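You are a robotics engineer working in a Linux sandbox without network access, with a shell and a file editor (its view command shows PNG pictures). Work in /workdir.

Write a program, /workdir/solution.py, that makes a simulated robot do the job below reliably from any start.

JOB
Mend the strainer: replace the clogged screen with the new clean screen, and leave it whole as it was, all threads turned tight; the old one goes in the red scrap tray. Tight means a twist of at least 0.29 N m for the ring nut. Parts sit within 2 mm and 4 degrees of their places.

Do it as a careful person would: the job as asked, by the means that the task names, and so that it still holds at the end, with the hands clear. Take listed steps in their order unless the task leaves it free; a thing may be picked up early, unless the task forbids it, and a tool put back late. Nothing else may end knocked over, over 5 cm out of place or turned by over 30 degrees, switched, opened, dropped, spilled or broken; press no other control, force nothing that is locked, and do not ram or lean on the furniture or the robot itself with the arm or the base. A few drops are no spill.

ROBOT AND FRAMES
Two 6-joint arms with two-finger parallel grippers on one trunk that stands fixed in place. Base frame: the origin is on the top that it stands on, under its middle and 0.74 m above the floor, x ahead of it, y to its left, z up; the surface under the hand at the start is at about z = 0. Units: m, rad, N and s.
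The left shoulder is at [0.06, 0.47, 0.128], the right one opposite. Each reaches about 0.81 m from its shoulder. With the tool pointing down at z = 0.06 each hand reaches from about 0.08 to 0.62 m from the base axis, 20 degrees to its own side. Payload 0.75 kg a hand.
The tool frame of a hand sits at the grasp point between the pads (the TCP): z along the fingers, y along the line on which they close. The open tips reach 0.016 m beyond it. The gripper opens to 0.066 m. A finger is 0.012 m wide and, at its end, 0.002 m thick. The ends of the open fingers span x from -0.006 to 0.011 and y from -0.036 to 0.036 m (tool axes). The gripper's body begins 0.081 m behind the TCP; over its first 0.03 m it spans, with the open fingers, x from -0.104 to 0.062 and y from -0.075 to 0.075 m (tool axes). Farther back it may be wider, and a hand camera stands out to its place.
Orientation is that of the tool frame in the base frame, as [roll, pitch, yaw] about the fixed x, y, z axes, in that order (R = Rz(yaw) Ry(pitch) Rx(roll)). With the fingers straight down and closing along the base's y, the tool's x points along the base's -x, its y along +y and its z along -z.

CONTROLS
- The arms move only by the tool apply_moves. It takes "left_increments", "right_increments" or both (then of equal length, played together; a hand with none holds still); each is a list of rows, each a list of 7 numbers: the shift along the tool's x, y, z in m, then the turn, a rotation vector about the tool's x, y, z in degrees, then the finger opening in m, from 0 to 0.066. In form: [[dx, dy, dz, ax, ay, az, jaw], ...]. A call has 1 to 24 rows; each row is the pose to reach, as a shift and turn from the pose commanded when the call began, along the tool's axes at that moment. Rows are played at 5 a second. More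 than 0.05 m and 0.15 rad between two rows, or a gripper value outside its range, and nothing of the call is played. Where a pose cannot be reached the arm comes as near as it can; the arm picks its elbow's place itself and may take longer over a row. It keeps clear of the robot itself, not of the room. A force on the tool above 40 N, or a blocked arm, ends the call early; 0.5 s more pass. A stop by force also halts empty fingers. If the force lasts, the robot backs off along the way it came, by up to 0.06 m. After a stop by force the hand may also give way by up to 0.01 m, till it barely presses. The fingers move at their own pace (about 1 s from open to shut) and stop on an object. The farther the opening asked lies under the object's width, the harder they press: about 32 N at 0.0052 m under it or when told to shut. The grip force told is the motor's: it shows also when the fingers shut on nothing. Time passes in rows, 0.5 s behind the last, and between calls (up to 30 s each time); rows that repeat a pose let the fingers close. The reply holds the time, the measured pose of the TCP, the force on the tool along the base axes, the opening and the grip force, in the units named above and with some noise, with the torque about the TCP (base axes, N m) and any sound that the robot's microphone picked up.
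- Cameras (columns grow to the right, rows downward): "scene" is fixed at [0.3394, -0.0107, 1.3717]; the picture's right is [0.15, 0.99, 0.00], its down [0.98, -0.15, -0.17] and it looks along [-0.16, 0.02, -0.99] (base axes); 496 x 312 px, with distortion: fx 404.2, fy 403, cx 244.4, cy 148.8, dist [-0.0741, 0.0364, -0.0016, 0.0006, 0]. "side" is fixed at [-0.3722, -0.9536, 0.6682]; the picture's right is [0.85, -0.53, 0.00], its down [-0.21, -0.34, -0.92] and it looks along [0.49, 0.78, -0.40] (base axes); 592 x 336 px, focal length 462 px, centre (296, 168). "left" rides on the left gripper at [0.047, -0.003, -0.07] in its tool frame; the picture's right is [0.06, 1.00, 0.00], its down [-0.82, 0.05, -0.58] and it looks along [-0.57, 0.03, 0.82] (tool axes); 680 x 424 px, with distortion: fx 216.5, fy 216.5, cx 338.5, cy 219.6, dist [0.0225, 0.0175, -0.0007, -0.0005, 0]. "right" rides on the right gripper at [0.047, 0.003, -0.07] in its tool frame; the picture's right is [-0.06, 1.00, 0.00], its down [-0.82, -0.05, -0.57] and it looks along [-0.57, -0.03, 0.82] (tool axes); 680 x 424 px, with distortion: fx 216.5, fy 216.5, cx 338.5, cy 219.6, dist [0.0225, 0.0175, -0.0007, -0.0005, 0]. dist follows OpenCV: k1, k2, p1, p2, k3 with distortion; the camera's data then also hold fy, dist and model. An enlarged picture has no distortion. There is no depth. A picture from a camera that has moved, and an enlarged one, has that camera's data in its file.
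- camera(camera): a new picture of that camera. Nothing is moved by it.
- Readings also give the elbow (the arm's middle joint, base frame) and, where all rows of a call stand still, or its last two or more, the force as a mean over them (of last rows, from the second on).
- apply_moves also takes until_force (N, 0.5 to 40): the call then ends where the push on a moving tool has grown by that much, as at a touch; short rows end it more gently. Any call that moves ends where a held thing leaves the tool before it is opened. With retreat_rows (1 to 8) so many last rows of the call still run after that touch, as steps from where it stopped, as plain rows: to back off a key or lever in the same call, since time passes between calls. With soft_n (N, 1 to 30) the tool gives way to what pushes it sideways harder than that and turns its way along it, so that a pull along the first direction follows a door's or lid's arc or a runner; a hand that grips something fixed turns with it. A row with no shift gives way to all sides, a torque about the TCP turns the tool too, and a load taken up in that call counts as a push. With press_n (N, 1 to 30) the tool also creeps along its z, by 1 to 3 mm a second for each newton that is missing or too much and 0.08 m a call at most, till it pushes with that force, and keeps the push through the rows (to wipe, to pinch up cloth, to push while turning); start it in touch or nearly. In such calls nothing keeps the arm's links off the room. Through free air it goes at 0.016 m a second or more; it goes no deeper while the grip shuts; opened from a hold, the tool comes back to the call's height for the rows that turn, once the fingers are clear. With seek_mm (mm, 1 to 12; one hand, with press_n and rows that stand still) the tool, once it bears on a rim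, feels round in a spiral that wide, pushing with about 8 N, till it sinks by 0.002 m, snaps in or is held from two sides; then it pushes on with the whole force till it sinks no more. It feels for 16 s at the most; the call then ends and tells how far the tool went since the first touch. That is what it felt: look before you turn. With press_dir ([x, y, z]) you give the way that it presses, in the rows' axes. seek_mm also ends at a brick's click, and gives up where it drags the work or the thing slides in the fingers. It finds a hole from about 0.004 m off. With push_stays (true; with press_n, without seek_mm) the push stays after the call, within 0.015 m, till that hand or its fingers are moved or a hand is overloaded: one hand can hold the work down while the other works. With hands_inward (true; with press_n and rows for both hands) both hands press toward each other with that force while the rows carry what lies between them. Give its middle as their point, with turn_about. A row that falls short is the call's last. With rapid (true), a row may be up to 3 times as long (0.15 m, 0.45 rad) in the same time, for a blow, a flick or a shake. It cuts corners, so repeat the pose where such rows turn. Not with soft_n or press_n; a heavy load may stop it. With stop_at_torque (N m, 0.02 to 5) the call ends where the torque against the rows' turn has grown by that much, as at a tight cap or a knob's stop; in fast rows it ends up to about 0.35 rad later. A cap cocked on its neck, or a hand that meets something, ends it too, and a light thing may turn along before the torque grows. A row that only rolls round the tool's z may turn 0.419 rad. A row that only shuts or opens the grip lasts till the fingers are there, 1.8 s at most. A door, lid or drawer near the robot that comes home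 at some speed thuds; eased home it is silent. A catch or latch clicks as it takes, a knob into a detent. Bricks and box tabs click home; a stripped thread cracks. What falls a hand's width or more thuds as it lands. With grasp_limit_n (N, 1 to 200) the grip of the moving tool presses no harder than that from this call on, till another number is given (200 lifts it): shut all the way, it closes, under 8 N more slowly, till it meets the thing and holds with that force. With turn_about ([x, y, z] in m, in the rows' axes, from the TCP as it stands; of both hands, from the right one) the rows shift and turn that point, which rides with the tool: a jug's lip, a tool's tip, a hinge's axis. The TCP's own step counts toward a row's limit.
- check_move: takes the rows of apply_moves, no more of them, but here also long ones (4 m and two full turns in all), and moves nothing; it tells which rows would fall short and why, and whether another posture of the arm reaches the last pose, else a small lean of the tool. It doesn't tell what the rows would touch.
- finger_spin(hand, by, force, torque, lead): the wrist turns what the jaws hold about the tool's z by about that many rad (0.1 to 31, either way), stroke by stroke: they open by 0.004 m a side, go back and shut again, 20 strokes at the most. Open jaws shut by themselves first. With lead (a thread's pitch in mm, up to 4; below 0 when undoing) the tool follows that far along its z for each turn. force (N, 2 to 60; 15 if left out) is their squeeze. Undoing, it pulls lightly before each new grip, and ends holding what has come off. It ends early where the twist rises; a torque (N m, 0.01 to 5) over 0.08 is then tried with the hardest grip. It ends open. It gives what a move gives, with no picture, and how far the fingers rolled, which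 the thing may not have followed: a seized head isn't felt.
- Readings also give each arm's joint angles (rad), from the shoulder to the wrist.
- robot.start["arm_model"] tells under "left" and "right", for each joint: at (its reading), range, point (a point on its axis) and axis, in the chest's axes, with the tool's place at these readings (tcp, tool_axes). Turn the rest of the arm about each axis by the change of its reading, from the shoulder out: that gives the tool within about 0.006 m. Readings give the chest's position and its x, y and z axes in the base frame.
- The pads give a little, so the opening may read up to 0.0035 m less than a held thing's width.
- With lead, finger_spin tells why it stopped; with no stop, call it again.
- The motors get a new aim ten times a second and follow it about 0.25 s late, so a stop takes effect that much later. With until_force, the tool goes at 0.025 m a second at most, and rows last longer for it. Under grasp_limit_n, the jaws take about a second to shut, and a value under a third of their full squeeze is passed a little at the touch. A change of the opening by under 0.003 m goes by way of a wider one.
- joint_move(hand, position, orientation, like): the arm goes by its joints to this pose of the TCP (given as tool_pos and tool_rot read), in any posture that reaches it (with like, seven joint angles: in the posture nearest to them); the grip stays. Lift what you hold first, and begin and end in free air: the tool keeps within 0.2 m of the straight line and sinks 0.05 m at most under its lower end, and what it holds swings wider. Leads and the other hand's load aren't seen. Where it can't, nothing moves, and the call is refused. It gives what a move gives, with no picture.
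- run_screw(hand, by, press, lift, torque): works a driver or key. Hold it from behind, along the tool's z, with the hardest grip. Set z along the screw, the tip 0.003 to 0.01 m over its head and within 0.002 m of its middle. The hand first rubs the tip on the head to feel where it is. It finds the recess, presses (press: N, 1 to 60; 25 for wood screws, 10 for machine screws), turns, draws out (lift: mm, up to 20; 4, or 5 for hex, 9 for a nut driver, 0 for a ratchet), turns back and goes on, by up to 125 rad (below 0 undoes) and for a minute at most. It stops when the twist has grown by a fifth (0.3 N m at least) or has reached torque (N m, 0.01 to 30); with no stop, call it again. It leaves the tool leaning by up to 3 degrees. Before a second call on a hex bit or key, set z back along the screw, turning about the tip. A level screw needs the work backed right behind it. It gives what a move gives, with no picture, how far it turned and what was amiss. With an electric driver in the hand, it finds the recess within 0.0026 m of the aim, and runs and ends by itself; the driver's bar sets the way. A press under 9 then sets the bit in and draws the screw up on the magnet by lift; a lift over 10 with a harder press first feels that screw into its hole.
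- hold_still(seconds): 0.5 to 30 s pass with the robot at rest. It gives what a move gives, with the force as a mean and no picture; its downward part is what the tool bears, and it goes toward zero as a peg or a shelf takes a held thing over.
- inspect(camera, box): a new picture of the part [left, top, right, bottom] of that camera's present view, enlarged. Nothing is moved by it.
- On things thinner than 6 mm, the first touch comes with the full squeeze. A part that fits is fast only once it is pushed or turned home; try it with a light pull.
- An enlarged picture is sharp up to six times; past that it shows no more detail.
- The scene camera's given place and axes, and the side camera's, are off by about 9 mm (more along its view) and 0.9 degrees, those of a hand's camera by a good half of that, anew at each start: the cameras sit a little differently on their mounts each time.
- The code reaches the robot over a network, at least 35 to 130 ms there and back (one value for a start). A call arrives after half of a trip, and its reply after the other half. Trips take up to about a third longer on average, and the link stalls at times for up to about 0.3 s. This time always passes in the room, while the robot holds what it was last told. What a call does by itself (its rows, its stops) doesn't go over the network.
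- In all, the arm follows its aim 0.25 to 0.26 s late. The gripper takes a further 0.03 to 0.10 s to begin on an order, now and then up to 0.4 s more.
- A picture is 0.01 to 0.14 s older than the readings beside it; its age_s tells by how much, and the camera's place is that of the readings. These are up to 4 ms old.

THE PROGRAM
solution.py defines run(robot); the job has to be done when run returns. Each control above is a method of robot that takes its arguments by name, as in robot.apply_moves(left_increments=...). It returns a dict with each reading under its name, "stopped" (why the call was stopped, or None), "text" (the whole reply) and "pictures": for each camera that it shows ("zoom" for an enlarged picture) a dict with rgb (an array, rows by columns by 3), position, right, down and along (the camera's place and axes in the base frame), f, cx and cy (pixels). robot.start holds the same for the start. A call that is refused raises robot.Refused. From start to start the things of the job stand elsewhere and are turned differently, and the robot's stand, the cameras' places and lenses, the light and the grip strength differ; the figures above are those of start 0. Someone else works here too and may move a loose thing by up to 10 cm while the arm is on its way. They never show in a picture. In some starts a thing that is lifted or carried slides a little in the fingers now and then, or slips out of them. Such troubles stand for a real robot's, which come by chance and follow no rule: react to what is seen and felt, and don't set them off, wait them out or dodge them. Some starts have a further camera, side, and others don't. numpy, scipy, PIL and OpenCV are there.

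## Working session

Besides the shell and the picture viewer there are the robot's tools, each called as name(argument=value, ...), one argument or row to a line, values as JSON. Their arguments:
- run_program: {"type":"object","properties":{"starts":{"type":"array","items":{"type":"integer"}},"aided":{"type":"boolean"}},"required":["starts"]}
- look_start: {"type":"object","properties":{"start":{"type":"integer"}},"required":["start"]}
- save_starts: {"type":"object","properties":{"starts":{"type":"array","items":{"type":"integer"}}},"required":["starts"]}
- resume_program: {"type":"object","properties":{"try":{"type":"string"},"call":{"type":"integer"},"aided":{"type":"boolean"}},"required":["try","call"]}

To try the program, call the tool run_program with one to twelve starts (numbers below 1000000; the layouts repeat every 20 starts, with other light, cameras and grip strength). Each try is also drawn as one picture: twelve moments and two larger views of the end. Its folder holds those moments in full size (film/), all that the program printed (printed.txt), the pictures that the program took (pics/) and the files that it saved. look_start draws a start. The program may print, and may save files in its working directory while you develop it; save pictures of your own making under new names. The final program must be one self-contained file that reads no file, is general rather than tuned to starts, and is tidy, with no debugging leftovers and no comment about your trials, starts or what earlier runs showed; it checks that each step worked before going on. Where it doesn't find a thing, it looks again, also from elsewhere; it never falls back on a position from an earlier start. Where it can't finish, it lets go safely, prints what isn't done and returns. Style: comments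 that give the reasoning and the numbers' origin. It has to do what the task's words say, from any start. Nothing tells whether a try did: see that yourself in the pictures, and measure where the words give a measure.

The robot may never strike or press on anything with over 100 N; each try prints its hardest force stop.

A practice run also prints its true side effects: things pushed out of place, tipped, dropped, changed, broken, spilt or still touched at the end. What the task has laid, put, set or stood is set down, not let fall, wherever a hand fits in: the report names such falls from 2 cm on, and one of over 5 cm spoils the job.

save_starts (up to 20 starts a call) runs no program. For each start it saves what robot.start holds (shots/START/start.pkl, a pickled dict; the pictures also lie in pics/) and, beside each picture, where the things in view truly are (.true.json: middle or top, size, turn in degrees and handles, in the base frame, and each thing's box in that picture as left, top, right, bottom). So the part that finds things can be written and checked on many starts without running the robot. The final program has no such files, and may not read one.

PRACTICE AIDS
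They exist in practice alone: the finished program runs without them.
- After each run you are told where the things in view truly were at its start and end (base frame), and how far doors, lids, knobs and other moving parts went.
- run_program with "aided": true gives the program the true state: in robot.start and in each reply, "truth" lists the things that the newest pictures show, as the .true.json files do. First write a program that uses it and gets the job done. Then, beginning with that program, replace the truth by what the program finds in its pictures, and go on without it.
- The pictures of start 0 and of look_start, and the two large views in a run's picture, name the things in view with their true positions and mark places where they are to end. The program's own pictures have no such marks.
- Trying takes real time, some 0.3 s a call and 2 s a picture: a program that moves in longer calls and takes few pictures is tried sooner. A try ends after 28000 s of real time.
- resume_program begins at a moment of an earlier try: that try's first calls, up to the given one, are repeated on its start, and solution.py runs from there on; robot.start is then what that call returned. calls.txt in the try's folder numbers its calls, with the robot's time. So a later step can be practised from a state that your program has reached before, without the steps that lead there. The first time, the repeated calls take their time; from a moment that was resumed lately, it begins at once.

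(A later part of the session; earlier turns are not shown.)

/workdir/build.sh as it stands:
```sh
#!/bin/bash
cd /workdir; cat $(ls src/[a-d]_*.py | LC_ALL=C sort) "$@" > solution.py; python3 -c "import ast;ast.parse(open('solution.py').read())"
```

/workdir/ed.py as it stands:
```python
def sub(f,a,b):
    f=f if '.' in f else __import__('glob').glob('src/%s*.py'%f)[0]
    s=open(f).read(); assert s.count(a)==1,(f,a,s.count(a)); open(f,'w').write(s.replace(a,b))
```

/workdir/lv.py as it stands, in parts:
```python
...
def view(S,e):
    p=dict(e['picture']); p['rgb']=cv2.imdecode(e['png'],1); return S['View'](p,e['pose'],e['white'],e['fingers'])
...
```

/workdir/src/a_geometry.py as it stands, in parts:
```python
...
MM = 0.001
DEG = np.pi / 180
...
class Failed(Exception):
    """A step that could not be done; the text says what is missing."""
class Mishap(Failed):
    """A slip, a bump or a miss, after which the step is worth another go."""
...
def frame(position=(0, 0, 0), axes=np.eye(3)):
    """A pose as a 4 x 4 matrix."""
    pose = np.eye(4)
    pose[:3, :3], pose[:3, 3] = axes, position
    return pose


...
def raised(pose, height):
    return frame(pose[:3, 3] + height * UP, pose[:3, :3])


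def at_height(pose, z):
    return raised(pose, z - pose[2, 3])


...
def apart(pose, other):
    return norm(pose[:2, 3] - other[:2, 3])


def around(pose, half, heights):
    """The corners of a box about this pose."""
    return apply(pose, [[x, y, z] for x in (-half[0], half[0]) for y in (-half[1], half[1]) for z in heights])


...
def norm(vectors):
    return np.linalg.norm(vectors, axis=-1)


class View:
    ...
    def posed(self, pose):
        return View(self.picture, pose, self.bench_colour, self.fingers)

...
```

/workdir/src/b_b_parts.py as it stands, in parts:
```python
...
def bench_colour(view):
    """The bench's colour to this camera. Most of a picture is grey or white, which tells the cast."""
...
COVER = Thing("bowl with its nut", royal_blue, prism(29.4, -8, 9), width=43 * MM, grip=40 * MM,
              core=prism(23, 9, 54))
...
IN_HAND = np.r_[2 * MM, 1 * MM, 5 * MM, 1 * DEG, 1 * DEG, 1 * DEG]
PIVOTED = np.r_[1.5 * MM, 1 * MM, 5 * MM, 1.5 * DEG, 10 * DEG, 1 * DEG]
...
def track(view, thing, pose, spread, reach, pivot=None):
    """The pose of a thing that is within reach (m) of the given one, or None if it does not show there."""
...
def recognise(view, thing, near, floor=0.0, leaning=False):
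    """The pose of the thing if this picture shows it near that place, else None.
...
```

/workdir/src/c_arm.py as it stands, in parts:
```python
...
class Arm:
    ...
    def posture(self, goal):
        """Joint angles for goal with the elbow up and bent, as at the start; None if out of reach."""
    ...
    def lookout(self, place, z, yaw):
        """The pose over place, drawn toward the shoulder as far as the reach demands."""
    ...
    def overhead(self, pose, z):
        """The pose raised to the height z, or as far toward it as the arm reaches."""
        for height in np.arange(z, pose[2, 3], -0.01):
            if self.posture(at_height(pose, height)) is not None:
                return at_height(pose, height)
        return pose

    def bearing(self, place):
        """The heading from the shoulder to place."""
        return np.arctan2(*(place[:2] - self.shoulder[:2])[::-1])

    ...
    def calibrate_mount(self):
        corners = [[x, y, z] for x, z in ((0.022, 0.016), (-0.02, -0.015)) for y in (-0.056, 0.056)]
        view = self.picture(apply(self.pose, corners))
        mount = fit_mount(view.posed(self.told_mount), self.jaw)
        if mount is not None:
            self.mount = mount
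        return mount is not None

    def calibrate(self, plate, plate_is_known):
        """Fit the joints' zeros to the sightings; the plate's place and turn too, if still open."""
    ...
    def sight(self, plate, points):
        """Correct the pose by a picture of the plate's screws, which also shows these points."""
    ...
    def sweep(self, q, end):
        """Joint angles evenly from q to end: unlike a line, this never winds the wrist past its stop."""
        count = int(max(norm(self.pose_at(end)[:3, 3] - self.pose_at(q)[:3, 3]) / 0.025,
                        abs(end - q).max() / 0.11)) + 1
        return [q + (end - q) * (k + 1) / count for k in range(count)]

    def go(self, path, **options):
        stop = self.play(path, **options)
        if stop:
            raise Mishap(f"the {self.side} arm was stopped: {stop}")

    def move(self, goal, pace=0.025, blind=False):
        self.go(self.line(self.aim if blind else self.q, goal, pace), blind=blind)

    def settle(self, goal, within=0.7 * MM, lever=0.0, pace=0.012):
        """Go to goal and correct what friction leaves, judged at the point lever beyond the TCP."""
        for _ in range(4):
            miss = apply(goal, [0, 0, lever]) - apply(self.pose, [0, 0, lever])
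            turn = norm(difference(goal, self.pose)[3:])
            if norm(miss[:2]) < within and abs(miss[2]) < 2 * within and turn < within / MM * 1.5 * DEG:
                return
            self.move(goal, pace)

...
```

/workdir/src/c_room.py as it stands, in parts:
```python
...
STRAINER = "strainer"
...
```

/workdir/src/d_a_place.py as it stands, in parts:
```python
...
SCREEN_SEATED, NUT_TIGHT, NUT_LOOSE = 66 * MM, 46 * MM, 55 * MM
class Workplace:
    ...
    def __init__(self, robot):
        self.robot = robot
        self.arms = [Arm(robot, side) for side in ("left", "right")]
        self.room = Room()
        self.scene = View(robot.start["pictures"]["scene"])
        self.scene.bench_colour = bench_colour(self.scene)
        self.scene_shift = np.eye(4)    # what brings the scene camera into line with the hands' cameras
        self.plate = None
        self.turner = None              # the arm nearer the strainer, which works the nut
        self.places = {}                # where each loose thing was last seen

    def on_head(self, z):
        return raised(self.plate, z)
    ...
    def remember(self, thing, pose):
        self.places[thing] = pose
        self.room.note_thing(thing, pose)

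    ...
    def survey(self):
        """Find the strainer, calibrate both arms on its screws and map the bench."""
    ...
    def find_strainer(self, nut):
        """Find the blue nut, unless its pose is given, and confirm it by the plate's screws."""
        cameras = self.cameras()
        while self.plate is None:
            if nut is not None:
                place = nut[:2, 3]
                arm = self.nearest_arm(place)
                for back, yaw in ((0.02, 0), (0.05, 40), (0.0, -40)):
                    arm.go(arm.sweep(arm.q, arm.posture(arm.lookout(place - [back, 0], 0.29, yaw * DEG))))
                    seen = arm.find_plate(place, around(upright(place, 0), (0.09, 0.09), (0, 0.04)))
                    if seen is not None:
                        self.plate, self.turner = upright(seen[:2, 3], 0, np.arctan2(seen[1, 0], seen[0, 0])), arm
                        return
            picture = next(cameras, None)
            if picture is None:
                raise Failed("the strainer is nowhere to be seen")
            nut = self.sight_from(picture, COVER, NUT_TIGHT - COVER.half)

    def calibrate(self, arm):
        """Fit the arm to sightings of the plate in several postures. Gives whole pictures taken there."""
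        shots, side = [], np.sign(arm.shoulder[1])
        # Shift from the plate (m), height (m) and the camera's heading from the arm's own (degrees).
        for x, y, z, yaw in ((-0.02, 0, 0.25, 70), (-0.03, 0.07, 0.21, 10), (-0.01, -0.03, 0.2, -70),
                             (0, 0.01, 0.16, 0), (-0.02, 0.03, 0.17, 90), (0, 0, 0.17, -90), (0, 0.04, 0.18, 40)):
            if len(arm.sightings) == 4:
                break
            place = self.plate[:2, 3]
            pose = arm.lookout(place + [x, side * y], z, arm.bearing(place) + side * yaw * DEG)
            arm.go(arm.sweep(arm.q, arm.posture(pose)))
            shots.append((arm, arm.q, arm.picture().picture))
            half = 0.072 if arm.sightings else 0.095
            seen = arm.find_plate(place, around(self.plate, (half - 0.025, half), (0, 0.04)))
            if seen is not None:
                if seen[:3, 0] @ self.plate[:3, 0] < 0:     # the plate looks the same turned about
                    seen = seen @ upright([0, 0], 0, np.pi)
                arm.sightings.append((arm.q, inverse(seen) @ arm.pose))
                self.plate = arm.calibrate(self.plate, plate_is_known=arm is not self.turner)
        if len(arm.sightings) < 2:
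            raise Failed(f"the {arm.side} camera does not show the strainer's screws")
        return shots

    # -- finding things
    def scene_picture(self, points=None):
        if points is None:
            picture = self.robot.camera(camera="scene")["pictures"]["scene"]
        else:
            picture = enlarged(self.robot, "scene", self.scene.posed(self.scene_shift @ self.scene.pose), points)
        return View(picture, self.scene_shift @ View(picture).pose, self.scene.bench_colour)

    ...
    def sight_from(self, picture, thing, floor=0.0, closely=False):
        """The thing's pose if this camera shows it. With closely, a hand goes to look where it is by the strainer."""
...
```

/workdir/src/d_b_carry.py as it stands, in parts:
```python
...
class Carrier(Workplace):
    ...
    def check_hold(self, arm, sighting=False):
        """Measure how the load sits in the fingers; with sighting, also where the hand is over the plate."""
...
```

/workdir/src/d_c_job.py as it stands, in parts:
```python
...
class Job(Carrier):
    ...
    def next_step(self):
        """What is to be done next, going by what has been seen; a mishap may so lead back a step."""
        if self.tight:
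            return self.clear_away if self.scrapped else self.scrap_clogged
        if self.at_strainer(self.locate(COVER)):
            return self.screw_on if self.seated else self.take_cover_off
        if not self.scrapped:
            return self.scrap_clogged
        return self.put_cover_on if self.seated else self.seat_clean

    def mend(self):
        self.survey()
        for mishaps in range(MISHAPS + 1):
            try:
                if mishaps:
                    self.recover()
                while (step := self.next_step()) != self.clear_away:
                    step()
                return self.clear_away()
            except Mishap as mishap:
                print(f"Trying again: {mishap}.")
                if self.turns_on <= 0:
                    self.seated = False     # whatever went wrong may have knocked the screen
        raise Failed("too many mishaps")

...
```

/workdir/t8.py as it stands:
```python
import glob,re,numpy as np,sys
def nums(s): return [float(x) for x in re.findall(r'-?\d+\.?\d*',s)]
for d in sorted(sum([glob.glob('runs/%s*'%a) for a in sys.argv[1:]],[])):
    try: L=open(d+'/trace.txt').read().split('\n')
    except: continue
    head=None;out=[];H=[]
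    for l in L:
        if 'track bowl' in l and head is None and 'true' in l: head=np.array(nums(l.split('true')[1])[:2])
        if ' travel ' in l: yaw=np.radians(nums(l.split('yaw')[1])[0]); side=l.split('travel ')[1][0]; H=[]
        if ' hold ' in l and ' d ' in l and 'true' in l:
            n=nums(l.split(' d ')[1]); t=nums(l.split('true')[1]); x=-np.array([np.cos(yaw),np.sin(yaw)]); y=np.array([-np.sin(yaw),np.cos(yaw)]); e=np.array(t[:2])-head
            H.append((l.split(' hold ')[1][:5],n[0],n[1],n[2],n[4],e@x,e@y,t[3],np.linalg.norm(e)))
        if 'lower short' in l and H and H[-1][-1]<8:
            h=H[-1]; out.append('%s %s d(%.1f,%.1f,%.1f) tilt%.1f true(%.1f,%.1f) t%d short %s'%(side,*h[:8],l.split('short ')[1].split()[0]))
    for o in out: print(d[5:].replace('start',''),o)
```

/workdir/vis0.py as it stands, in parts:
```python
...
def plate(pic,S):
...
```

View /workdir/v/m.png

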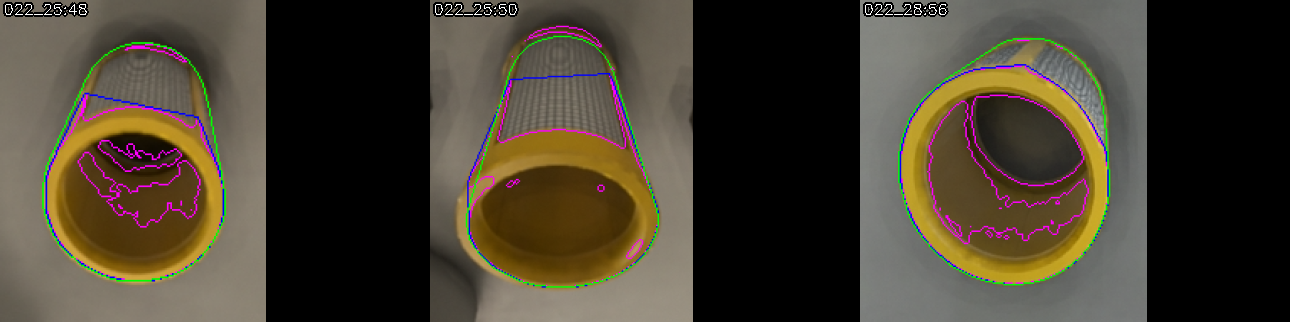

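```bash
cd /workdir && python3 - <<'E'
from ed import sub
sub('c_arm','''OPEN = 0.066
''','''OPEN = 0.066
# How far the wrist goes from the shoulder. The stretched arm spans 0.606 m, but there the joints'
# friction alone reads as the 40 N that stop a move; at this distance it reads about 30 N.
REACH = 0.565
''')
sub('c_arm','''        self.used = used
''','''        self.used = used
        self.reach = REACH                  # for planning grips
''')
sub('c_arm','''    def posture(self, goal):
''','''    def posture(self, goal, reach=REACH):
''')
sub('c_arm','''        if norm(wrist) > 0.588 or norm(wrist[:2]) < 0.15:       # the stretched arm spans 0.606 m
''','''        if norm(wrist) > reach or norm(wrist[:2]) < 0.15:
''')
sub('c_arm','''        if stop:
            raise Mishap(f"the {self.side} arm was stopped: {stop}")
''','''        if stop:
            self.reach = max(self.reach - 0.01, 0.53)       # in case it was the friction
            raise Mishap(f"the {self.side} arm was stopped: {stop}")
''')
sub('d_b','''arm.posture(raised(tools[k], up)) is not None''','''arm.posture(raised(tools[k], up), arm.reach) is not None''')
sub('d_b','''[0, 10, 20, 30, -30, 40, -40, 50, -50]''','''[0, 10, 15, 20, 25, 30, -30, 40, -40, 50, -50]''')
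sub('d_b','''                arm.move(at_height(arm.pose, 0.15 if arm.load is COVER else 0.13), pace=8 * MM)''','''                arm.move(arm.overhead(arm.pose, 0.15 if arm.load is COVER else 0.13), pace=8 * MM)''')
sub('d_b','''    def check_hold(self, arm, sighting=False):
        """Measure how the load sits in the fingers; with sighting, also where the hand is over the plate."""
''','''    def check_hold(self, arm):
        """Measure how the load sits in the fingers."""
''')
sub('d_b','''        view = arm.sight(self.plate, box) if sighting else arm.picture(box)
        for spread in (IN_HAND, PIVOTED):
            held = track(view.posed(arm.mount), thing,''','''        view = arm.picture(box).posed(arm.mount)
        for spread in (IN_HAND, PIVOTED):
            held = track(view, thing,''')
sub('d_b','''            self.check_hold(arm, sighting=precise)
''','''            if precise:
                arm.sight(self.plate)
            self.check_hold(arm)
''')
sub('c_arm','''    def sight(self, plate, points):
        """Correct the pose by a picture of the plate's screws, which also shows these points."""''','''    def sight(self, plate, points=()):
        """Correct the pose by a picture of the plate's screws, which also shows these points."""''')
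sub('c_arm','''np.vstack([screws, points])''','''np.vstack([screws, *points])''')
sub('d_a','''        self.places = {}                # where each loose thing was last seen
''','''        self.places = {}                # where each loose thing was last seen
        self.glimpses = {}              # where it last showed from afar, which may be 2 cm off
''')
sub('d_a','''                if thing not in self.places or apart(pose, self.places[thing]) > 0.02:
                    self.remember(thing, pose)
                return
''','''                if all(apart(pose, known[thing]) > 0.02 for known in (self.places, self.glimpses) if thing in known):
                    self.remember(thing, pose)
                self.glimpses[thing] = pose
                return
''')
sub('d_a','''        from_scene = self.sight_from(self.scene_picture, COVER, NUT_TIGHT - COVER.half)
        self.find_strainer(from_scene)
''','''        self.find_strainer()
''')
sub('d_a','''        if from_scene is not None and apart(from_scene, self.plate) < 0.06:
            self.scene_shift = frame([*(self.plate - from_scene)[:2, 3], 0])
''','''        nut = recognise(self.scene_picture(around(self.plate, (0.07, 0.07), (0, 0.06))), COVER, self.plate[:2, 3],
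                        NUT_TIGHT - COVER.half)
        if nut is not None:
            self.scene_shift = frame([*(self.plate - nut)[:2, 3], 0]) @ self.scene_shift
''')
sub('d_a','''    def find_strainer(self, nut):
        """Find the blue nut, unless its pose is given, and confirm it by the plate's screws."""
        cameras = self.cameras()
        while self.plate is None:
            if nut is not None:
''','''    def find_strainer(self):
        """Find the blue nut and confirm it by the plate's screws."""
        for picture in self.cameras():
            nut = self.sight_from(picture, COVER, NUT_TIGHT - COVER.half)
            if nut is not None:
''')
sub('d_a','''            picture = next(cameras, None)
            if picture is None:
                raise Failed("the strainer is nowhere to be seen")
            nut = self.sight_from(picture, COVER, NUT_TIGHT - COVER.half)
''','''        raise Failed("the strainer is nowhere to be seen")
''')
sub('d_a','''        for place in places[:4]:''','''        for place in places[:6]:''')
E
sed -n '/def survey/,/def calibrate_mount/p' src/d_a_place.py
```

```text
    def survey(self):
        """Find the strainer, calibrate both arms on its screws and map the bench."""
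        shots = []
        for arm in self.arms:
            shots.append((arm, arm.q, arm.lens.picture))
            arm.move(arm.rest)      # back toward the shoulder, away from whatever stands ahead
            view = arm.picture()
            arm.bench_colour = bench_colour(view)
            shots.append((arm, arm.q, view.picture))
            self.calibrate_mount(arm)
        self.find_strainer()
        for arm in sorted(self.arms, key=lambda arm: arm is not self.turner):
            shots += self.calibrate(arm)
            arm.go(arm.sweep(arm.q, arm.posture(arm.lookout(self.plate[:2, 3], 0.25, 0.0))))
            arm.go(arm.sweep(arm.q, arm.posture(arm.rest)))
        nut = recognise(self.scene_picture(around(self.plate, (0.07, 0.07), (0, 0.06))), COVER, self.plate[:2, 3],
                        NUT_TIGHT - COVER.half)
        if nut is not None:
            self.scene_shift = frame([*(self.plate - nut)[:2, 3], 0]) @ self.scene_shift
        for arm, q, picture in shots:
            self.room.carve(View(picture, arm.pose_at(q) @ arm.mount, arm.bench_colour))
        self.room.note(STRAINER, self.plate,
                       [([0, 0, 0], 0.03, 0.047)] + [([0, y, 0], 0.04, 0.036) for y in (-0.045, 0, 0.045)])
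        self.remember(COVER, self.on_head(NUT_TIGHT))
        self.remember(CLOGGED, self.on_head(SCREEN_SEATED))
        self.locate(TRAY)
        self.locate(CLEAN)

    @staticmethod
    def calibrate_mount(arm):
```

```bash
cd /workdir && python3 - <<'E'
from ed import sub
sub('d_a','''        self.turner = None              # the arm nearer the strainer, which works the nut
''','''        self.turner = None              # the arm nearer the strainer, which works the nut
        # Whole pictures for the map, with the joint angles: their true poses are known only later.
        self.shots = [(arm, arm.q, arm.lens.picture) for arm in self.arms]
''')
sub('d_a','''        shots = []
        for arm in self.arms:
            shots.append((arm, arm.q, arm.lens.picture))
            arm.move(arm.rest)      # back toward the shoulder, away from whatever stands ahead
            view = arm.picture()
            arm.bench_colour = bench_colour(view)
            shots.append((arm, arm.q, view.picture))
            self.calibrate_mount(arm)
        self.find_strainer()
        for arm in sorted(self.arms, key=lambda arm: arm is not self.turner):
            shots += self.calibrate(arm)
            arm.go(arm.sweep(arm.q, arm.posture(arm.lookout(self.plate[:2, 3], 0.25, 0.0))))
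            arm.go(arm.sweep(arm.q, arm.posture(arm.rest)))
''','''        for arm in self.arms:
            arm.move(arm.rest)      # back toward the shoulder, away from whatever stands ahead
            view = arm.picture()
            arm.bench_colour = bench_colour(view)
            self.shots.append((arm, arm.q, view.picture))
            self.calibrate_mount(arm)
        if self.plate is None:
            self.find_strainer()
        for arm in sorted(self.arms, key=lambda arm: arm is not self.turner):
            self.calibrate(arm)
            arm.swing(arm.lookout(self.plate[:2, 3], 0.25, 0.0))
            arm.swing(arm.rest)
''')
sub('d_a','''        for arm, q, picture in shots:''','''        for arm, q, picture in self.shots:''')
sub('d_a','''                    arm.go(arm.sweep(arm.q, arm.posture(arm.lookout(place - [back, 0], 0.29, yaw * DEG))))''','''                    arm.swing(arm.lookout(place - [back, 0], 0.29, yaw * DEG))''')
sub('d_a','''        """Fit the arm to sightings of the plate in several postures. Gives whole pictures taken there."""
        shots, side = [], np.sign(arm.shoulder[1])
''','''        """Fit the arm to sightings of the plate in several postures."""
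        side = np.sign(arm.shoulder[1])
''')
sub('d_a','''            pose = arm.lookout(place + [x, side * y], z, arm.bearing(place) + side * yaw * DEG)
            arm.go(arm.sweep(arm.q, arm.posture(pose)))
            shots.append((arm, arm.q, arm.picture().picture))
''','''            arm.swing(arm.lookout(place + [x, side * y], z, arm.bearing(place) + side * yaw * DEG))
            self.shots.append((arm, arm.q, arm.picture().picture))
''')
sub('d_a','''screws")
        return shots
''','''screws")
''')
sub('c_arm','''    def settle(self''','''    def swing(self, goal):
        self.go(self.sweep(self.q, self.posture(goal)))

    def settle(self''')
sub('d_c','''        if self.tight:
            return self.clear_away''','''        if STRAINER not in self.room.posts:
            return self.survey
        if self.tight:
            return self.clear_away''')
sub('d_c','''        self.survey()
        for mishaps''','''        for mishaps''')
E
./build.sh dev.py
```

```text
(no output)
```

run_program(
  starts=[24,28,25,32,37,38,30,31],
  aided=true,
)

```text
start 24: the program ran to its end; ended at 720 s after 426 calls; force stops 0; side effects: none; picture: runs/024_start24/film.png
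truly, at the start (base frame, m): clean screen middle [0.155, -0.116, 0.028], turned 64.0 degrees; strainer bowl middle [0.2, 0.08, 0.071], turned -90.0 degrees; ring nut middle [0.2, 0.08, 0.046], turned -90.0 degrees; clogged screen middle [0.2, 0.08, 0.066], turned -90.0 degrees; red scrap tray top [0.35, -0.21, 0.004], turned -93.0 degrees; leaflet middle [0.483, 0.119, 0.133], turned -88.0 degrees; scrap tray middle [0.35, -0.21, 0.018], turned -93.0 degrees; descaler tub middle [0.585, -0.165, 0.048], turned -99.0 degrees; spring tub middle [0.51, -0.37, 0.03], turned -106.0 degrees; gaskets carton middle [0.605, -0.29, 0.025], turned -93.0 degrees; washer tub middle [0.495, -0.46, 0.022], turned -109.0 degrees; sealant bottle middle [0.445, 0.44, 0.051], turned -77.0 degrees; oil bottle middle [0.57, 0.395, 0.061], turned -79.0 degrees; hose tails carton middle [0.6, -0.44, 0.03], turned -86.0 degrees
truly, at the end (base frame, m): clean screen middle [0.2, 0.08, 0.066], turned -57.0 degrees; strainer bowl middle [0.2, 0.08, 0.071], turned 89.0 degrees; ring nut middle [0.2, 0.08, 0.046], turned -57.0 degrees; clogged screen middle [0.349, -0.209, 0.032], turned 105.0 degrees; red scrap tray top [0.35, -0.21, 0.004], turned -93.0 degrees; scrap tray middle [0.35, -0.21, 0.018], turned -93.0 degrees; sealant bottle middle [0.445, 0.44, 0.051], turned -77.0 degrees; leaflet middle [0.483, 0.119, 0.133], turned -88.0 degrees; spring tub middle [0.51, -0.37, 0.03], turned -106.0 degrees; o-ring tub middle [0.44, 0.525, 0.028], turned -74.0 degrees; washer tub middle [0.495, -0.46, 0.022], turned -109.0 degrees
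Done: the clean screen is in, the nut is tight and the clogged screen is in the tray.

start 28: the program ran to its end; ended at 685 s after 375 calls; force stops 0; side effects: none; picture: runs/024_start28/film.png
truly, at the start (base frame, m): clean screen middle [0.099, -0.02, 0.028], turned -94.0 degrees; strainer bowl middle [0.2, 0.08, 0.071], turned -90.0 degrees; ring nut middle [0.2, 0.08, 0.046], turned -90.0 degrees; clogged screen middle [0.2, 0.08, 0.066], turned -90.0 degrees; red scrap tray top [0.35, -0.21, 0.004], turned -93.0 degrees; leaflet middle [0.385, 0.178, 0.133], turned -98.0 degrees; scrap tray middle [0.35, -0.21, 0.018], turned -93.0 degrees; descaler tub middle [0.585, -0.165, 0.048], turned -99.0 degrees; spring tub middle [0.51, -0.37, 0.03], turned -106.0 degrees; sealant bottle middle [0.445, 0.44, 0.051], turned -77.0 degrees; gaskets carton middle [0.605, -0.29, 0.025], turned -93.0 degrees; oil bottle middle [0.57, 0.395, 0.061], turned -79.0 degrees; washer tub middle [0.495, -0.46, 0.022], turned -109.0 degrees
truly, at the end (base frame, m): clean screen middle [0.2, 0.08, 0.066], turned -49.0 degrees; strainer bowl middle [0.2, 0.08, 0.071], turned 88.0 degrees; ring nut middle [0.2, 0.08, 0.046], turned -52.0 degrees; clogged screen middle [0.349, -0.208, 0.032], turned 120.0 degrees; red scrap tray top [0.35, -0.21, 0.004], turned -93.0 degrees; leaflet middle [0.385, 0.178, 0.133], turned -98.0 degrees; scrap tray middle [0.35, -0.21, 0.018], turned -93.0 degrees; sealant bottle middle [0.445, 0.44, 0.051], turned -77.0 degrees; spring tub middle [0.51, -0.37, 0.03], turned -106.0 degrees; washer tub middle [0.495, -0.46, 0.022], turned -109.0 degrees; oil bottle middle [0.57, 0.395, 0.061], turned -79.0 degrees
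Done: the clean screen is in, the nut is tight and the clogged screen is in the tray.

start 25: the program ran to its end; ended at 706 s after 373 calls; force stops 0; side effects: none; picture: runs/024_start25/film.png
truly, at the start (base frame, m): clean screen middle [0.117, -0.081, 0.028], turned -134.0 degrees; strainer bowl middle [0.2, 0.03, 0.071], turned -90.0 degrees; ring nut middle [0.2, 0.03, 0.046], turned -90.0 degrees; clogged screen middle [0.2, 0.03, 0.066], turned -90.0 degrees; red scrap tray top [0.35, -0.26, 0.004], turned -93.0 degrees; leaflet middle [0.355, 0.079, 0.133], turned -88.0 degrees; scrap tray middle [0.35, -0.26, 0.018], turned -93.0 degrees; spring tub middle [0.51, -0.42, 0.03], turned -106.0 degrees; descaler tub middle [0.585, -0.215, 0.048], turned -99.0 degrees; gaskets carton middle [0.605, -0.34, 0.025], turned -93.0 degrees; washer tub middle [0.495, -0.51, 0.022], turned -109.0 degrees; hose tails carton middle [0.6, -0.49, 0.03], turned -86.0 degrees
truly, at the end (base frame, m): clean screen middle [0.2, 0.03, 0.066], turned 74.0 degrees; strainer bowl middle [0.2, 0.03, 0.071], turned -91.0 degrees; ring nut middle [0.2, 0.03, 0.046], turned 168.0 degrees; clogged screen middle [0.35, -0.257, 0.032], turned 30.0 degrees; red scrap tray top [0.35, -0.26, 0.004], turned -93.0 degrees; scrap tray middle [0.35, -0.26, 0.018], turned -93.0 degrees; leaflet middle [0.355, 0.079, 0.133], turned -88.0 degrees; sealant bottle middle [0.445, 0.39, 0.051], turned -77.0 degrees; o-ring tub middle [0.44, 0.475, 0.028], turned -74.0 degrees; spring tub middle [0.51, -0.42, 0.03], turned -106.0 degrees
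Done: the clean screen is in, the nut is tight and the clogged screen is in the tray.

start 32: the program ran to its end; ended at 658 s after 355 calls; force stops 0; side effects: none; picture: runs/024_start32/film.png
truly, at the start (base frame, m): clean screen middle [0.145, -0.005, 0.028], turned 131.0 degrees; strainer bowl middle [0.3, 0.08, 0.071], turned -90.0 degrees; ring nut middle [0.3, 0.08, 0.046], turned -90.0 degrees; clogged screen middle [0.3, 0.08, 0.066], turned -90.0 degrees; red scrap tray top [0.366, -0.151, 0.004], turned -121.0 degrees; scrap tray middle [0.366, -0.151, 0.018], turned -121.0 degrees; leaflet middle [0.596, 0.112, 0.133], turned -84.0 degrees; descaler tub middle [0.685, -0.165, 0.048], turned -99.0 degrees; sealant bottle middle [0.545, 0.44, 0.051], turned -77.0 degrees
truly, at the end (base frame, m): clean screen middle [0.3, 0.08, 0.066], turned 161.0 degrees; strainer bowl middle [0.3, 0.08, 0.071], turned 87.0 degrees; ring nut middle [0.3, 0.08, 0.046], turned -32.0 degrees; clogged screen middle [0.364, -0.151, 0.032], turned 60.0 degrees; red scrap tray top [0.366, -0.151, 0.004], turned -121.0 degrees; scrap tray middle [0.366, -0.151, 0.018], turned -121.0 degrees
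Done: the clean screen is in, the nut is tight and the clogged screen is in the tray.

start 37: the program ran to its end; ended at 666 s after 370 calls; force stops 0; side effects: none; picture: runs/024_start37/film.png
truly, at the start (base frame, m): clean screen middle [0.214, 0.049, 0.028], turned -105.0 degrees; strainer bowl middle [0.3, 0.08, 0.071], turned -90.0 degrees; ring nut middle [0.3, 0.08, 0.046], turned -90.0 degrees; clogged screen middle [0.3, 0.08, 0.066], turned -90.0 degrees; red scrap tray top [0.356, -0.083, 0.004], turned 58.0 degrees; scrap tray middle [0.356, -0.083, 0.018], turned 58.0 degrees; leaflet middle [0.571, 0.12, 0.133], turned -91.0 degrees; sealant bottle middle [0.545, 0.44, 0.051], turned -77.0 degrees; descaler tub middle [0.685, -0.165, 0.048], turned -99.0 degrees; o-ring tub middle [0.54, 0.525, 0.028], turned -74.0 degrees; oil bottle middle [0.67, 0.395, 0.061], turned -79.0 degrees; spring tub middle [0.61, -0.37, 0.03], turned -106.0 degrees
truly, at the end (base frame, m): clean screen middle [0.3, 0.08, 0.066], turned -90.0 degrees; strainer bowl middle [0.3, 0.08, 0.071], turned -94.0 degrees; ring nut middle [0.3, 0.08, 0.046], turned 168.0 degrees; clogged screen middle [0.357, -0.078, 0.032], turned -29.0 degrees; red scrap tray top [0.356, -0.083, 0.004], turned 58.0 degrees; scrap tray middle [0.356, -0.083, 0.018], turned 58.0 degrees
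Trying again: the bowl with its nut has shifted too far in the fingers.
Done: the clean screen is in, the nut is tight and the clogged screen is in the tray.

start 38: the program ran to its end; ended at 682 s after 375 calls; force stops 0; side effects: none; picture: runs/024_start38/film.png
truly, at the start (base frame, m): clean screen middle [0.208, -0.108, 0.028], turned 136.0 degrees; strainer bowl middle [0.3, 0.08, 0.071], turned -90.0 degrees; ring nut middle [0.3, 0.08, 0.046], turned -90.0 degrees; clogged screen middle [0.3, 0.08, 0.066], turned -90.0 degrees; red scrap tray top [0.322, -0.131, 0.004], turned 178.0 degrees; leaflet middle [0.524, 0.175, 0.133], turned -89.0 degrees; scrap tray middle [0.322, -0.131, 0.018], turned 178.0 degrees; descaler tub middle [0.685, -0.165, 0.048], turned -99.0 degrees; sealant bottle middle [0.545, 0.44, 0.051], turned -77.0 degrees
truly, at the end (base frame, m): clean screen middle [0.3, 0.08, 0.066], turned -105.0 degrees; strainer bowl middle [0.3, 0.08, 0.071], turned -91.0 degrees; ring nut middle [0.3, 0.08, 0.046], turned 121.0 degrees; clogged screen middle [0.323, -0.13, 0.032], turned 75.0 degrees; red scrap tray top [0.322, -0.131, 0.004], turned 178.0 degrees; scrap tray middle [0.322, -0.131, 0.018], turned 178.0 degrees; leaflet middle [0.524, 0.175, 0.133], turned -89.0 degrees
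Done: the clean screen is in, the nut is tight and the clogged screen is in the tray.

start 30: the program ran to its end; ended at 1009 s after 684 calls; force stops 2, the hardest at 40 N; side effects: none; picture: runs/024_start30/film.png
truly, at the start (base frame, m): clean screen middle [0.322, 0.081, 0.028], turned -107.0 degrees; strainer bowl middle [0.2, 0.08, 0.071], turned -90.0 degrees; ring nut middle [0.2, 0.08, 0.046], turned -90.0 degrees; clogged screen middle [0.2, 0.08, 0.066], turned -90.0 degrees; red scrap tray top [0.35, -0.21, 0.004], turned -93.0 degrees; leaflet middle [0.505, 0.11, 0.133], turned -87.0 degrees; scrap tray middle [0.35, -0.21, 0.018], turned -93.0 degrees; descaler tub middle [0.585, -0.165, 0.048], turned -99.0 degrees; spring tub middle [0.51, -0.37, 0.03], turned -106.0 degrees; gaskets carton middle [0.605, -0.29, 0.025], turned -93.0 degrees; sealant bottle middle [0.445, 0.44, 0.051], turned -77.0 degrees; oil bottle middle [0.57, 0.395, 0.061], turned -79.0 degrees; washer tub middle [0.495, -0.46, 0.022], turned -109.0 degrees
truly, at the end (base frame, m): clean screen middle [0.2, 0.08, 0.066], turned 63.0 degrees; strainer bowl middle [0.2, 0.08, 0.071], turned 91.0 degrees; ring nut middle [0.2, 0.08, 0.046], turned -7.0 degrees; clogged screen middle [0.35, -0.21, 0.032], turned 75.0 degrees; red scrap tray top [0.35, -0.21, 0.004], turned -93.0 degrees; scrap tray middle [0.35, -0.21, 0.018], turned -93.0 degrees; sealant bottle middle [0.445, 0.44, 0.051], turned -77.0 degrees; leaflet middle [0.505, 0.11, 0.133], turned -87.0 degrees; spring tub middle [0.51, -0.37, 0.03], turned -106.0 degrees; o-ring tub middle [0.44, 0.525, 0.028], turned -74.0 degrees; washer tub middle [0.495, -0.46, 0.022],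 turned -109.0 degrees
Trying again: the left arm was stopped: stopped in row 3 (left hand): the force on the tool passed its limit at 40 N (the readings are from after the stop); the commanded pose is now the measured one.
Trying again: the left arm was stopped: stopped in row 3 (left hand): the force on the tool passed its limit at 40 N (the readings are from after the stop); the commanded pose is now the measured one.
Done: the clean screen is in, the nut is tight and the clogged screen is in the tray.

start 31: the program ran to its end; ended at 732 s after 400 calls; force stops 0; side effects: none; picture: runs/024_start31/film.png
truly, at the start (base frame, m): clean screen middle [0.174, -0.014, 0.028], turned 156.0 degrees; strainer bowl middle [0.1, 0.08, 0.071], turned -90.0 degrees; ring nut middle [0.1, 0.08, 0.046], turned -90.0 degrees; clogged screen middle [0.1, 0.08, 0.066], turned -90.0 degrees; red scrap tray top [0.124, -0.144, 0.004], turned -158.0 degrees; leaflet middle [0.318, 0.171, 0.133], turned -88.0 degrees; descaler tub middle [0.485, -0.165, 0.048], turned -99.0 degrees; scrap tray middle [0.124, -0.144, 0.018], turned -158.0 degrees; gaskets carton middle [0.505, -0.29, 0.025], turned -93.0 degrees; sealant bottle middle [0.345, 0.44, 0.051], turned -77.0 degrees; spring tub middle [0.41, -0.37, 0.03], turned -106.0 degrees; o-ring tub middle [0.34, 0.525, 0.028], turned -74.0 degrees; washer tub middle [0.395, -0.46, 0.022], turned -109.0 degrees; hose tails carton middle [0.5, -0.44, 0.03], turned -86.0 degrees
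truly, at the end (base frame, m): clean screen middle [0.1, 0.08, 0.066], turned 140.0 degrees; strainer bowl middle [0.1, 0.08, 0.071], turned 90.0 degrees; ring nut middle [0.1, 0.08, 0.046], turned -9.0 degrees; clogged screen middle [0.128, -0.144, 0.032], turned 44.0 degrees; red scrap tray top [0.124, -0.144, 0.004], turned -158.0 degrees; leaflet middle [0.318, 0.171, 0.133], turned -88.0 degrees; sealant bottle middle [0.345, 0.44, 0.051], turned -77.0 degrees; scrap tray middle [0.124, -0.144, 0.018], turned -158.0 degrees; spring tub middle [0.41, -0.37, 0.03], turned -106.0 degrees; o-ring tub middle [0.34, 0.525, 0.028], turned -74.0 degrees; washer tub middle [0.395, -0.46, 0.022], turned -109.0 degrees; descaler tub middle [0.485, -0.165, 0.048], turned -99.0 degrees; gaskets carton middle [0.505, -0.29, 0.025], turned -93.0 degrees; hose tails carton middle [0.5, -0.44, 0.03], turned -86.0 degrees; grease tin middle [0.33, 0.62, 0.024], turned -71.0 degrees
Done: the clean screen is in, the nut is tight and the clogged screen is in the tray.
```

```bash
cd /workdir; python3 sm.py 024 | grep -v "^   ring" | cut -c1-200; python3 t8.py 024; grep -n -B12 -A25 "STOP stopped in row 3" runs/024_start30/trace.txt | grep -v "cand\|sight [4-8]" | cut -c1-190 | head -80
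```

```text
024_start24 t=720 cal=44 grip=29 sights<3:4/39 short=-0.1 -1.5 9.6 -0.7 5.7 5.5 7.5 2.0 wind=['0.6 0.75 turns 3.16'] travelmiss=8
   holdmax [3.0, 1.0, 2.0, 0.4, 0.4, 0.0] bad>.3: ['37:clogged=0.46'] NONE: []
024_start25 t=706 cal=44 grip=34 sights<3:1/34 short=-0.4 7.1 -0.9 1.1 wind=['0.6 0.61 turns 3.02'] travelmiss=9
   holdmax [0.7, 1.0, 1.0, 0.5, 0.2, 0.0] bad>.3: [] NONE: []
024_start28 t=685 cal=44 grip=34 sights<3:0/35 short=-0.4 -2.0 -0.7 0.2 wind=['0.6 0.63 turns 3.07'] travelmiss=8
   holdmax [1.7, 0.7, 1.4, 0.6, 0.3, 0.0] bad>.3: ['41:clogged=0.37'] NONE: ['1:recog:bowl', '2:recog:bowl', '3:recog:bowl', '12:search:']
024_start30 t=1010 cal=44 grip=31 sights<3:9/72 short=-0.9 -0.9 -0.8 13.7 14.2 14.1 7.2 8.1 14.5 6.1 14.2 11.4 7.0 7.4 2.1 wind=['0.6 0.7 turns 3.03'] travelmiss=9
   holdmax [10.3, 1.9, 8.3, 1.4, 13.5, 0.0] bad>.3: ['65:bowl=0.39', '66:bowl=0.41', '73:bowl=0.35', '74:bowl=0.39', '75:bowl=0.40'] NONE: []
    449 #285 STOP stopped in row 3 (left hand): the force on the tool passed its limit at 40 N (the readings are from after the stop); the commanded pose is now the measured 
    449 #285 PRINT Trying again: the left arm was stopped: stopped in row 3 (left hand): the force on the tool passed its limit at 40 N (the readings are from after the stop)
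    685 #510 STOP stopped in row 3 (left hand): the force on the tool passed its limit at 40 N (the readings are from after the stop); the commanded pose is now the measured 
    685 #510 PRINT Trying again: the left arm was stopped: stopped in row 3 (left hand): the force on the tool passed its limit at 40 N (the readings are from after the stop)
024_start31 t=732 cal=44 grip=27 sights<3:0/34 short=-0.6 -2.8 -1.0 0.1 wind=['0.6 0.64 turns 3.04'] travelmiss=10
   holdmax [1.0, 0.8, 1.1, 0.3, 0.2, 0.0] bad>.3: [] NONE: ['1:recog:bowl']
024_start32 t=658 cal=44 grip=26 sights<3:8/32 short=-0.4 -1.7 -0.4 0.7 wind=['0.6 0.68 turns 3.09'] travelmiss=10
   holdmax [1.0, 1.0, 2.2, 0.5, 0.1, 0.1] bad>.3: ['15:scrap=0.48', '31:scrap=0.48', '43:clogged=0.44'] NONE: ['9:search:', '10:search:']
024_start37 t=666 cal=44 grip=34 sights<3:0/35 short=33.7 2.9 -0.3 -0.2 wind=['0.6 0.61 turns 3.02'] travelmiss=7
   holdmax [0.5, 0.8, 0.8, 0.4, 0.1, 0.0] bad>.3: [] NONE: ['9:search:', '10:search:', '36:hold:bowl', '37:hold:bowl', '59:track:bowl']
    240 #134 PRINT Trying again: the bowl with its nut has shifted too far in the fingers.
024_start38 t=682 cal=44 grip=33 sights<3:2/34 short=0.6 2.2 -0.2 0.4 wind=['0.6 0.62 turns 3.16'] travelmiss=6
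   holdmax [0.9, 0.9, 1.2, 0.4, 0.1, 0.1] bad>.3: ['15:scrap=0.48', '30:scrap=0.48'] NONE: ['9:search:', '10:search:']
024_24 r clean d(1.2,0.0,-1.9) tilt0.2 true(0.0,0.0) t1 short 9.6
024_24 r clean d(1.1,0.0,-1.9) tilt0.2 true(0.0,0.0) t0 short -0.7
024_24 l bowl  d(0.3,-0.2,-0.9) tilt-0.0 true(0.0,0.0) t0 short 5.7
024_24 l bowl  d(0.2,0.1,-1.0) tilt-0.0 true(1.0,0.2) t0 short 5.5
024_24 l bowl  d(0.3,-0.0,-1.2) tilt-0.0 true(1.9,0.5) t0 short 7.5
024_24 l bowl  d(0.2,0.1,-1.3) tilt-0.0 true(0.5,-1.9) t1 short 2.0
024_25 r clean d(0.7,0.1,-0.5) tilt0.1 true(0.0,0.0) t0 short -0.9
024_25 l bowl  d(-0.6,0.7,-1.0) tilt-0.2 true(1.0,1.0) t1 short 1.1
024_28 l clean d(0.5,0.1,-0.6) tilt0.1 true(0.0,0.0) t0 short -0.7
024_28 l bowl  d(-0.3,-0.7,-0.5) tilt-0.1 true(0.0,0.0) t0 short 0.2
024_30 l clean d(0.3,0.0,-0.6) tilt0.1 true(0.0,0.0) t0 short -0.8
024_30 l bowl  d(1.3,-0.5,4.3) tilt0.3 true(0.0,0.0) t0 short 13.7
024_30 l bowl  d(1.3,-0.4,4.1) tilt0.2 true(0.0,0.0) t0 short 14.2
024_30 l bowl  d(-0.5,0.3,4.0) tilt-0.1 true(0.0,0.0) t0 short 7.2
024_30 l bowl  d(-0.8,0.3,3.3) tilt-0.1 true(0.0,0.0) t0 short 8.1
024_30 l bowl  d(8.3,0.9,4.3) tilt10.8 true(0.0,0.0) t1 short 14.5
024_30 l bowl  d(2.3,-1.3,6.2) tilt0.5 true(0.0,0.0) t0 short 6.1
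024_30 l bowl  d(-0.8,1.0,3.5) tilt-0.1 true(0.3,-1.0) t0 short 14.2
024_30 l bowl  d(3.5,-0.9,3.9) tilt4.7 true(0.0,0.0) t2 short 11.4
024_30 l bowl  d(3.7,-1.4,5.5) tilt5.1 true(0.0,0.0) t1 short 7.0
024_30 l bowl  d(-0.1,0.5,2.3) tilt-0.1 true(1.0,0.3) t1 short 2.1
024_31 l clean d(0.5,0.2,-0.5) tilt0.1 true(-1.0,-1.0) t1 short -1.0
024_31 l bowl  d(-1.0,-0.7,-1.1) tilt-0.2 true(0.0,0.0) t0 short 0.1
024_32 l clean d(0.4,-0.1,-0.3) tilt0.1 true(-1.4,0.4) t0 short -0.4
024_32 l bowl  d(-0.1,-0.4,-0.1) tilt-0.1 true(0.0,0.0) t0 short 0.7
024_37 l clean d(0.4,0.0,0.2) tilt0.1 true(-1.4,0.4) t0 short -0.3
024_37 l bowl  d(-0.1,-0.8,0.1) tilt-0.0 true(0.0,0.0) t0 short -0.2
024_38 r clean d(0.2,-0.1,-0.4) tilt-0.0 true(0.0,0.0) t0 short -0.2
024_38 l bowl  d(0.4,-0.9,0.2) tilt0.0 true(0.5,-0.9) t0 short 0.4
195-424 #260 [68] hold bowl wi d [ 1.3 -0.4  4.1] [ 0.2  0.2 -0. ] at [ 1.9 -0.4 44.4] bad 0.20 true [200.  80.  55.] 0
196-427 #262       lag 4.2 z 104.7 [-8.9, 8.1, 2.3]
197-428 #263 lower short 14.2 miss [0.1 0.2]
198-434 #268    settle [ 1.5  0.1 -0.4]
200-434 #270 [69] hold bowl wi d [ 0.8 -0.5  4.5] [ 0.2  0.2 -0. ] at [ 1.4 -0.5 44.8] bad 0.23 true [200.  80.  55.] 0
201-440 #274    settle [ 0.9  0.1 -0.6]
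203-440 #276 [70] hold bowl wi d [-0.2 -0.7  4.3] [ 0.3  0.  -0. ] at [ 0.4 -0.7 44.6] bad 0.24 true [200.  80.  55.] 0
204-445 #280    settle [ 1.2  0.3 -0.7]
206-445 #282 [71] hold bowl wi d [-1.  -1.   3.6] [ 0.5 -0.1 -0. ] at [-0.3 -1.  43.9] bad 0.28 true [200.  80.  55.] 0
207:449 #285 STOP stopped in row 3 (left hand): the force on the tool passed its limit at 40 N (the readings are from after the stop); the commanded pose is now the measured one
208-449 #285 PRINT Trying again: the left arm was stopped: stopped in row 3 (left hand): the force on the tool passed its limit at 40 N (the readings are from after the stop); the commanded 
209-449 #285 == recover
210-457 #289 travel left [ 78.3 168.7  82.9] yaw 180 pitch 1 miss [-2.3  1.4 -2.9]
211-460 #291       lag 0.5 z 82.4 [0.3, -5.0, -4.8]
212-461 #292       lag 0.9 z 78.8 [-0.7, -2.8, -3.8]
213-463 #293       lag -0.2 z 73.7 [1.0, -1.6, -3.8]
214-464 #294       lag 1.6 z 71.5 [-1.2, -4.1, -1.6]
215-466 #295       lag 1.5 z 67.4 [-0.3, -4.6, -2.2]
216-468 #296       lag 0.8 z 62.7 [0.0, 0.4, -3.9]
217-469 #297       lag 4.1 z 62.0 [0.0, 0.6, 2.1]
218-470 #298 lower short 14.1 miss [-4.6  2.1]
219-473 #299 jaw left [ 82.2 166.8  62.3] yaw 180 pitch 2 w 59.1 0.1
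220-477 #301 jaw left [ 82.6 166.3 125.6] yaw 180 pitch 2 w 65.9 0.0
221-480 #303 == seat_clean
222-484 #304 travel left [208.3  79.4 150. ] yaw -69 pitch 0 miss [-0.9 -0.5  4.2]
224-484 #305 [72] track clean s d [ 0.1  0.1 -0.1] [-0.2 -0.2  0.1] at [208.4  79.5  65.9] bad 0.06 true [200.  80.  66.] 0
225-484 #305 == put_cover_on
226-489 #306 travel left [ 82.2 167.5 118.2] yaw -0 pitch 0 miss [-2.3 -0.7 -0.6]
227-489 #307 [73] track bowl wi d [ 0.1 -0.9 -0.8] [-0.   0.1  0.5] at [ 83.1 166.3  22.4] bad 0.35 true [ 76. 166.   9.] 0
228-492 #309    settle [ 0.4  0.4 -2.1]
229-492 #310 [74] track bowl wi d [-0.2  0.1 -1. ] [-0.   0.1 -0.5] at [ 82.8 166.5  21.4] bad 0.39 true [ 76. 166.   9.] 0
230-495 #312    settle [-0.1 -0.3  0.2]
231-495 #313 [75] track bowl wi d [ 0.1 -0.2 -1.1] [ 0.   0.1 -0.7] at [ 82.9 166.3  20.3] bad 0.40 true [ 76. 166.   9.] 0
232-495 #313    settle [ 0.1 -0.5 -0.9]
--
348-672 #494    settle [-0.1 -0.7  0.7]
350-672 #496 [112] hold bowl wi d [4.1 0.7 7.4] [-0.3  0.7 -0. ] at [ 2.5  0.7 48.5] bad 0.15 true [200.  79.  56.] 3
351-672 #496 [113] hold bowl wi d [4.  0.7 4.8] [-0.5  5.4 -0. ] at [ 2.5  0.7 46. ] bad 0.24 true [200.  79.  56.] 3
352-677 #500    settle [-0.6 -1.  -0.6]
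354-677 #502 [114] hold bowl wi d [5.8 1.2 6.4] [-0.6  1.1 -0. ] at [ 4.2  1.2 47.6] bad 0.22 true [200.  80.  55.] 1
355-677 #502 [115] hold bowl wi d [5.7 1.3 4.5] [-1.   7.5 -0. ] at [ 4.2  1.3 45.7] bad 0.25 true [200.  80.  55.] 1
356-682 #506    settle [ 0.1 -0.8 -0. ]
358-682 #508 [116] hold bowl wi d [ 3.2  0.3 -0.4] [-0.1  0.5 -0. ] at [ 1.7  0.3 40.8] bad 0.26 true [200.  80.  55.] 0
359-682 #508 [117] hold bowl wi d [7.2 1.9 3.9] [-1.4  9.4  0. ] at [ 5.6  1.9 45.1] bad 0.29 true [200.  80.  55.] 0
360:685 #510 STOP stopped in row 3 (left hand): the force on the tool passed its limit at 40 N (the readings are from after the stop); the commanded pose is now the measured one
361-685 #510 PRINT Trying again: the left arm was stopped: stopped in row 3 (left hand): the force on the tool passed its limit at 40 N (the readings are from after the stop); the commanded 
362-685 #510 == recover
363-694 #514 travel left [ 77.  168.5  84.5] yaw -0 pitch 9 miss [-1.7 -0.1 -0.5]
364-696 #516       lag -0.3 z 79.2 [-0.7, -4.4, -2.1]
365-698 #517       lag 0.4 z 75.9 [-0.3, 2.1, -3.3]
366-699 #518       lag 0.1 z 71.6 [-0.7, 3.2, -6.1]
367-701 #519       lag 0.2 z 67.6 [-0.6, -4.7, -1.0]
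368-702 #520       lag 0.2 z 63.7 [0.2, -5.0, -3.2]
369-704 #521       lag 0.1 z 59.6 [0.9, -2.6, -2.6]
370-705 #522       lag 3.3 z 58.7 [0.3, -1.7, 0.4]
371-707 #523       lag 5.5 z 56.9 [-0.3, 4.7, 0.2]
372-708 #524 lower short 7.4 miss [-2.6  3.3]
373-710 #525 jaw left [ 78.8 166.1  57.3] yaw -0 pitch 10 w 58.9 0.1
374-715 #527 jaw left [ 79.3 167.7 120.2] yaw 0 pitch 10 w 65.5 0.1
375-717 #529 == seat_clean
376-722 #530 travel left [208.3  79.4 150. ] yaw -69 pitch 0 miss [1.  0.5 3.9]
378-722 #531 [118] track clean s d [ 0.1  0.3 -0. ] [-0.2 -0.4 -0.4] at [208.4  79.7  66. ] bad 0.08 true [200.  80.  66.] 0
379-722 #531 == put_cover_on
380-727 #532 travel left [ 80.2 166.9 111.7] yaw -0 pitch 0 miss [-2.   0.9 -1.3]
381-727 #533 [119] track bowl wi d [-0.3 -0.3 -0.9] [ 0.   0.1 -0.3] at [ 80.6 165.8  15.8] bad 0.14 true [ 73. 166.   9.] 0
382-731 #535    settle [0.1 0.4 0.5]
383-731 #536 [120] track bowl wi d [-0.1 -0.1 -1.3] [ 0.1  0.1 -0.3] at [ 80.5 165.7  14.6] bad 0.20 true [ 73. 166.   9.] 0
384-734 #538    settle [-0.1  0.6  0.4]
385-734 #539 [121] track bowl wi d [ 0.4  0.1 -1.4] [0.1 0.  0.4] at [ 80.9 165.8  13.2] bad 0.19 true [ 73. 166.   9.] 0
```

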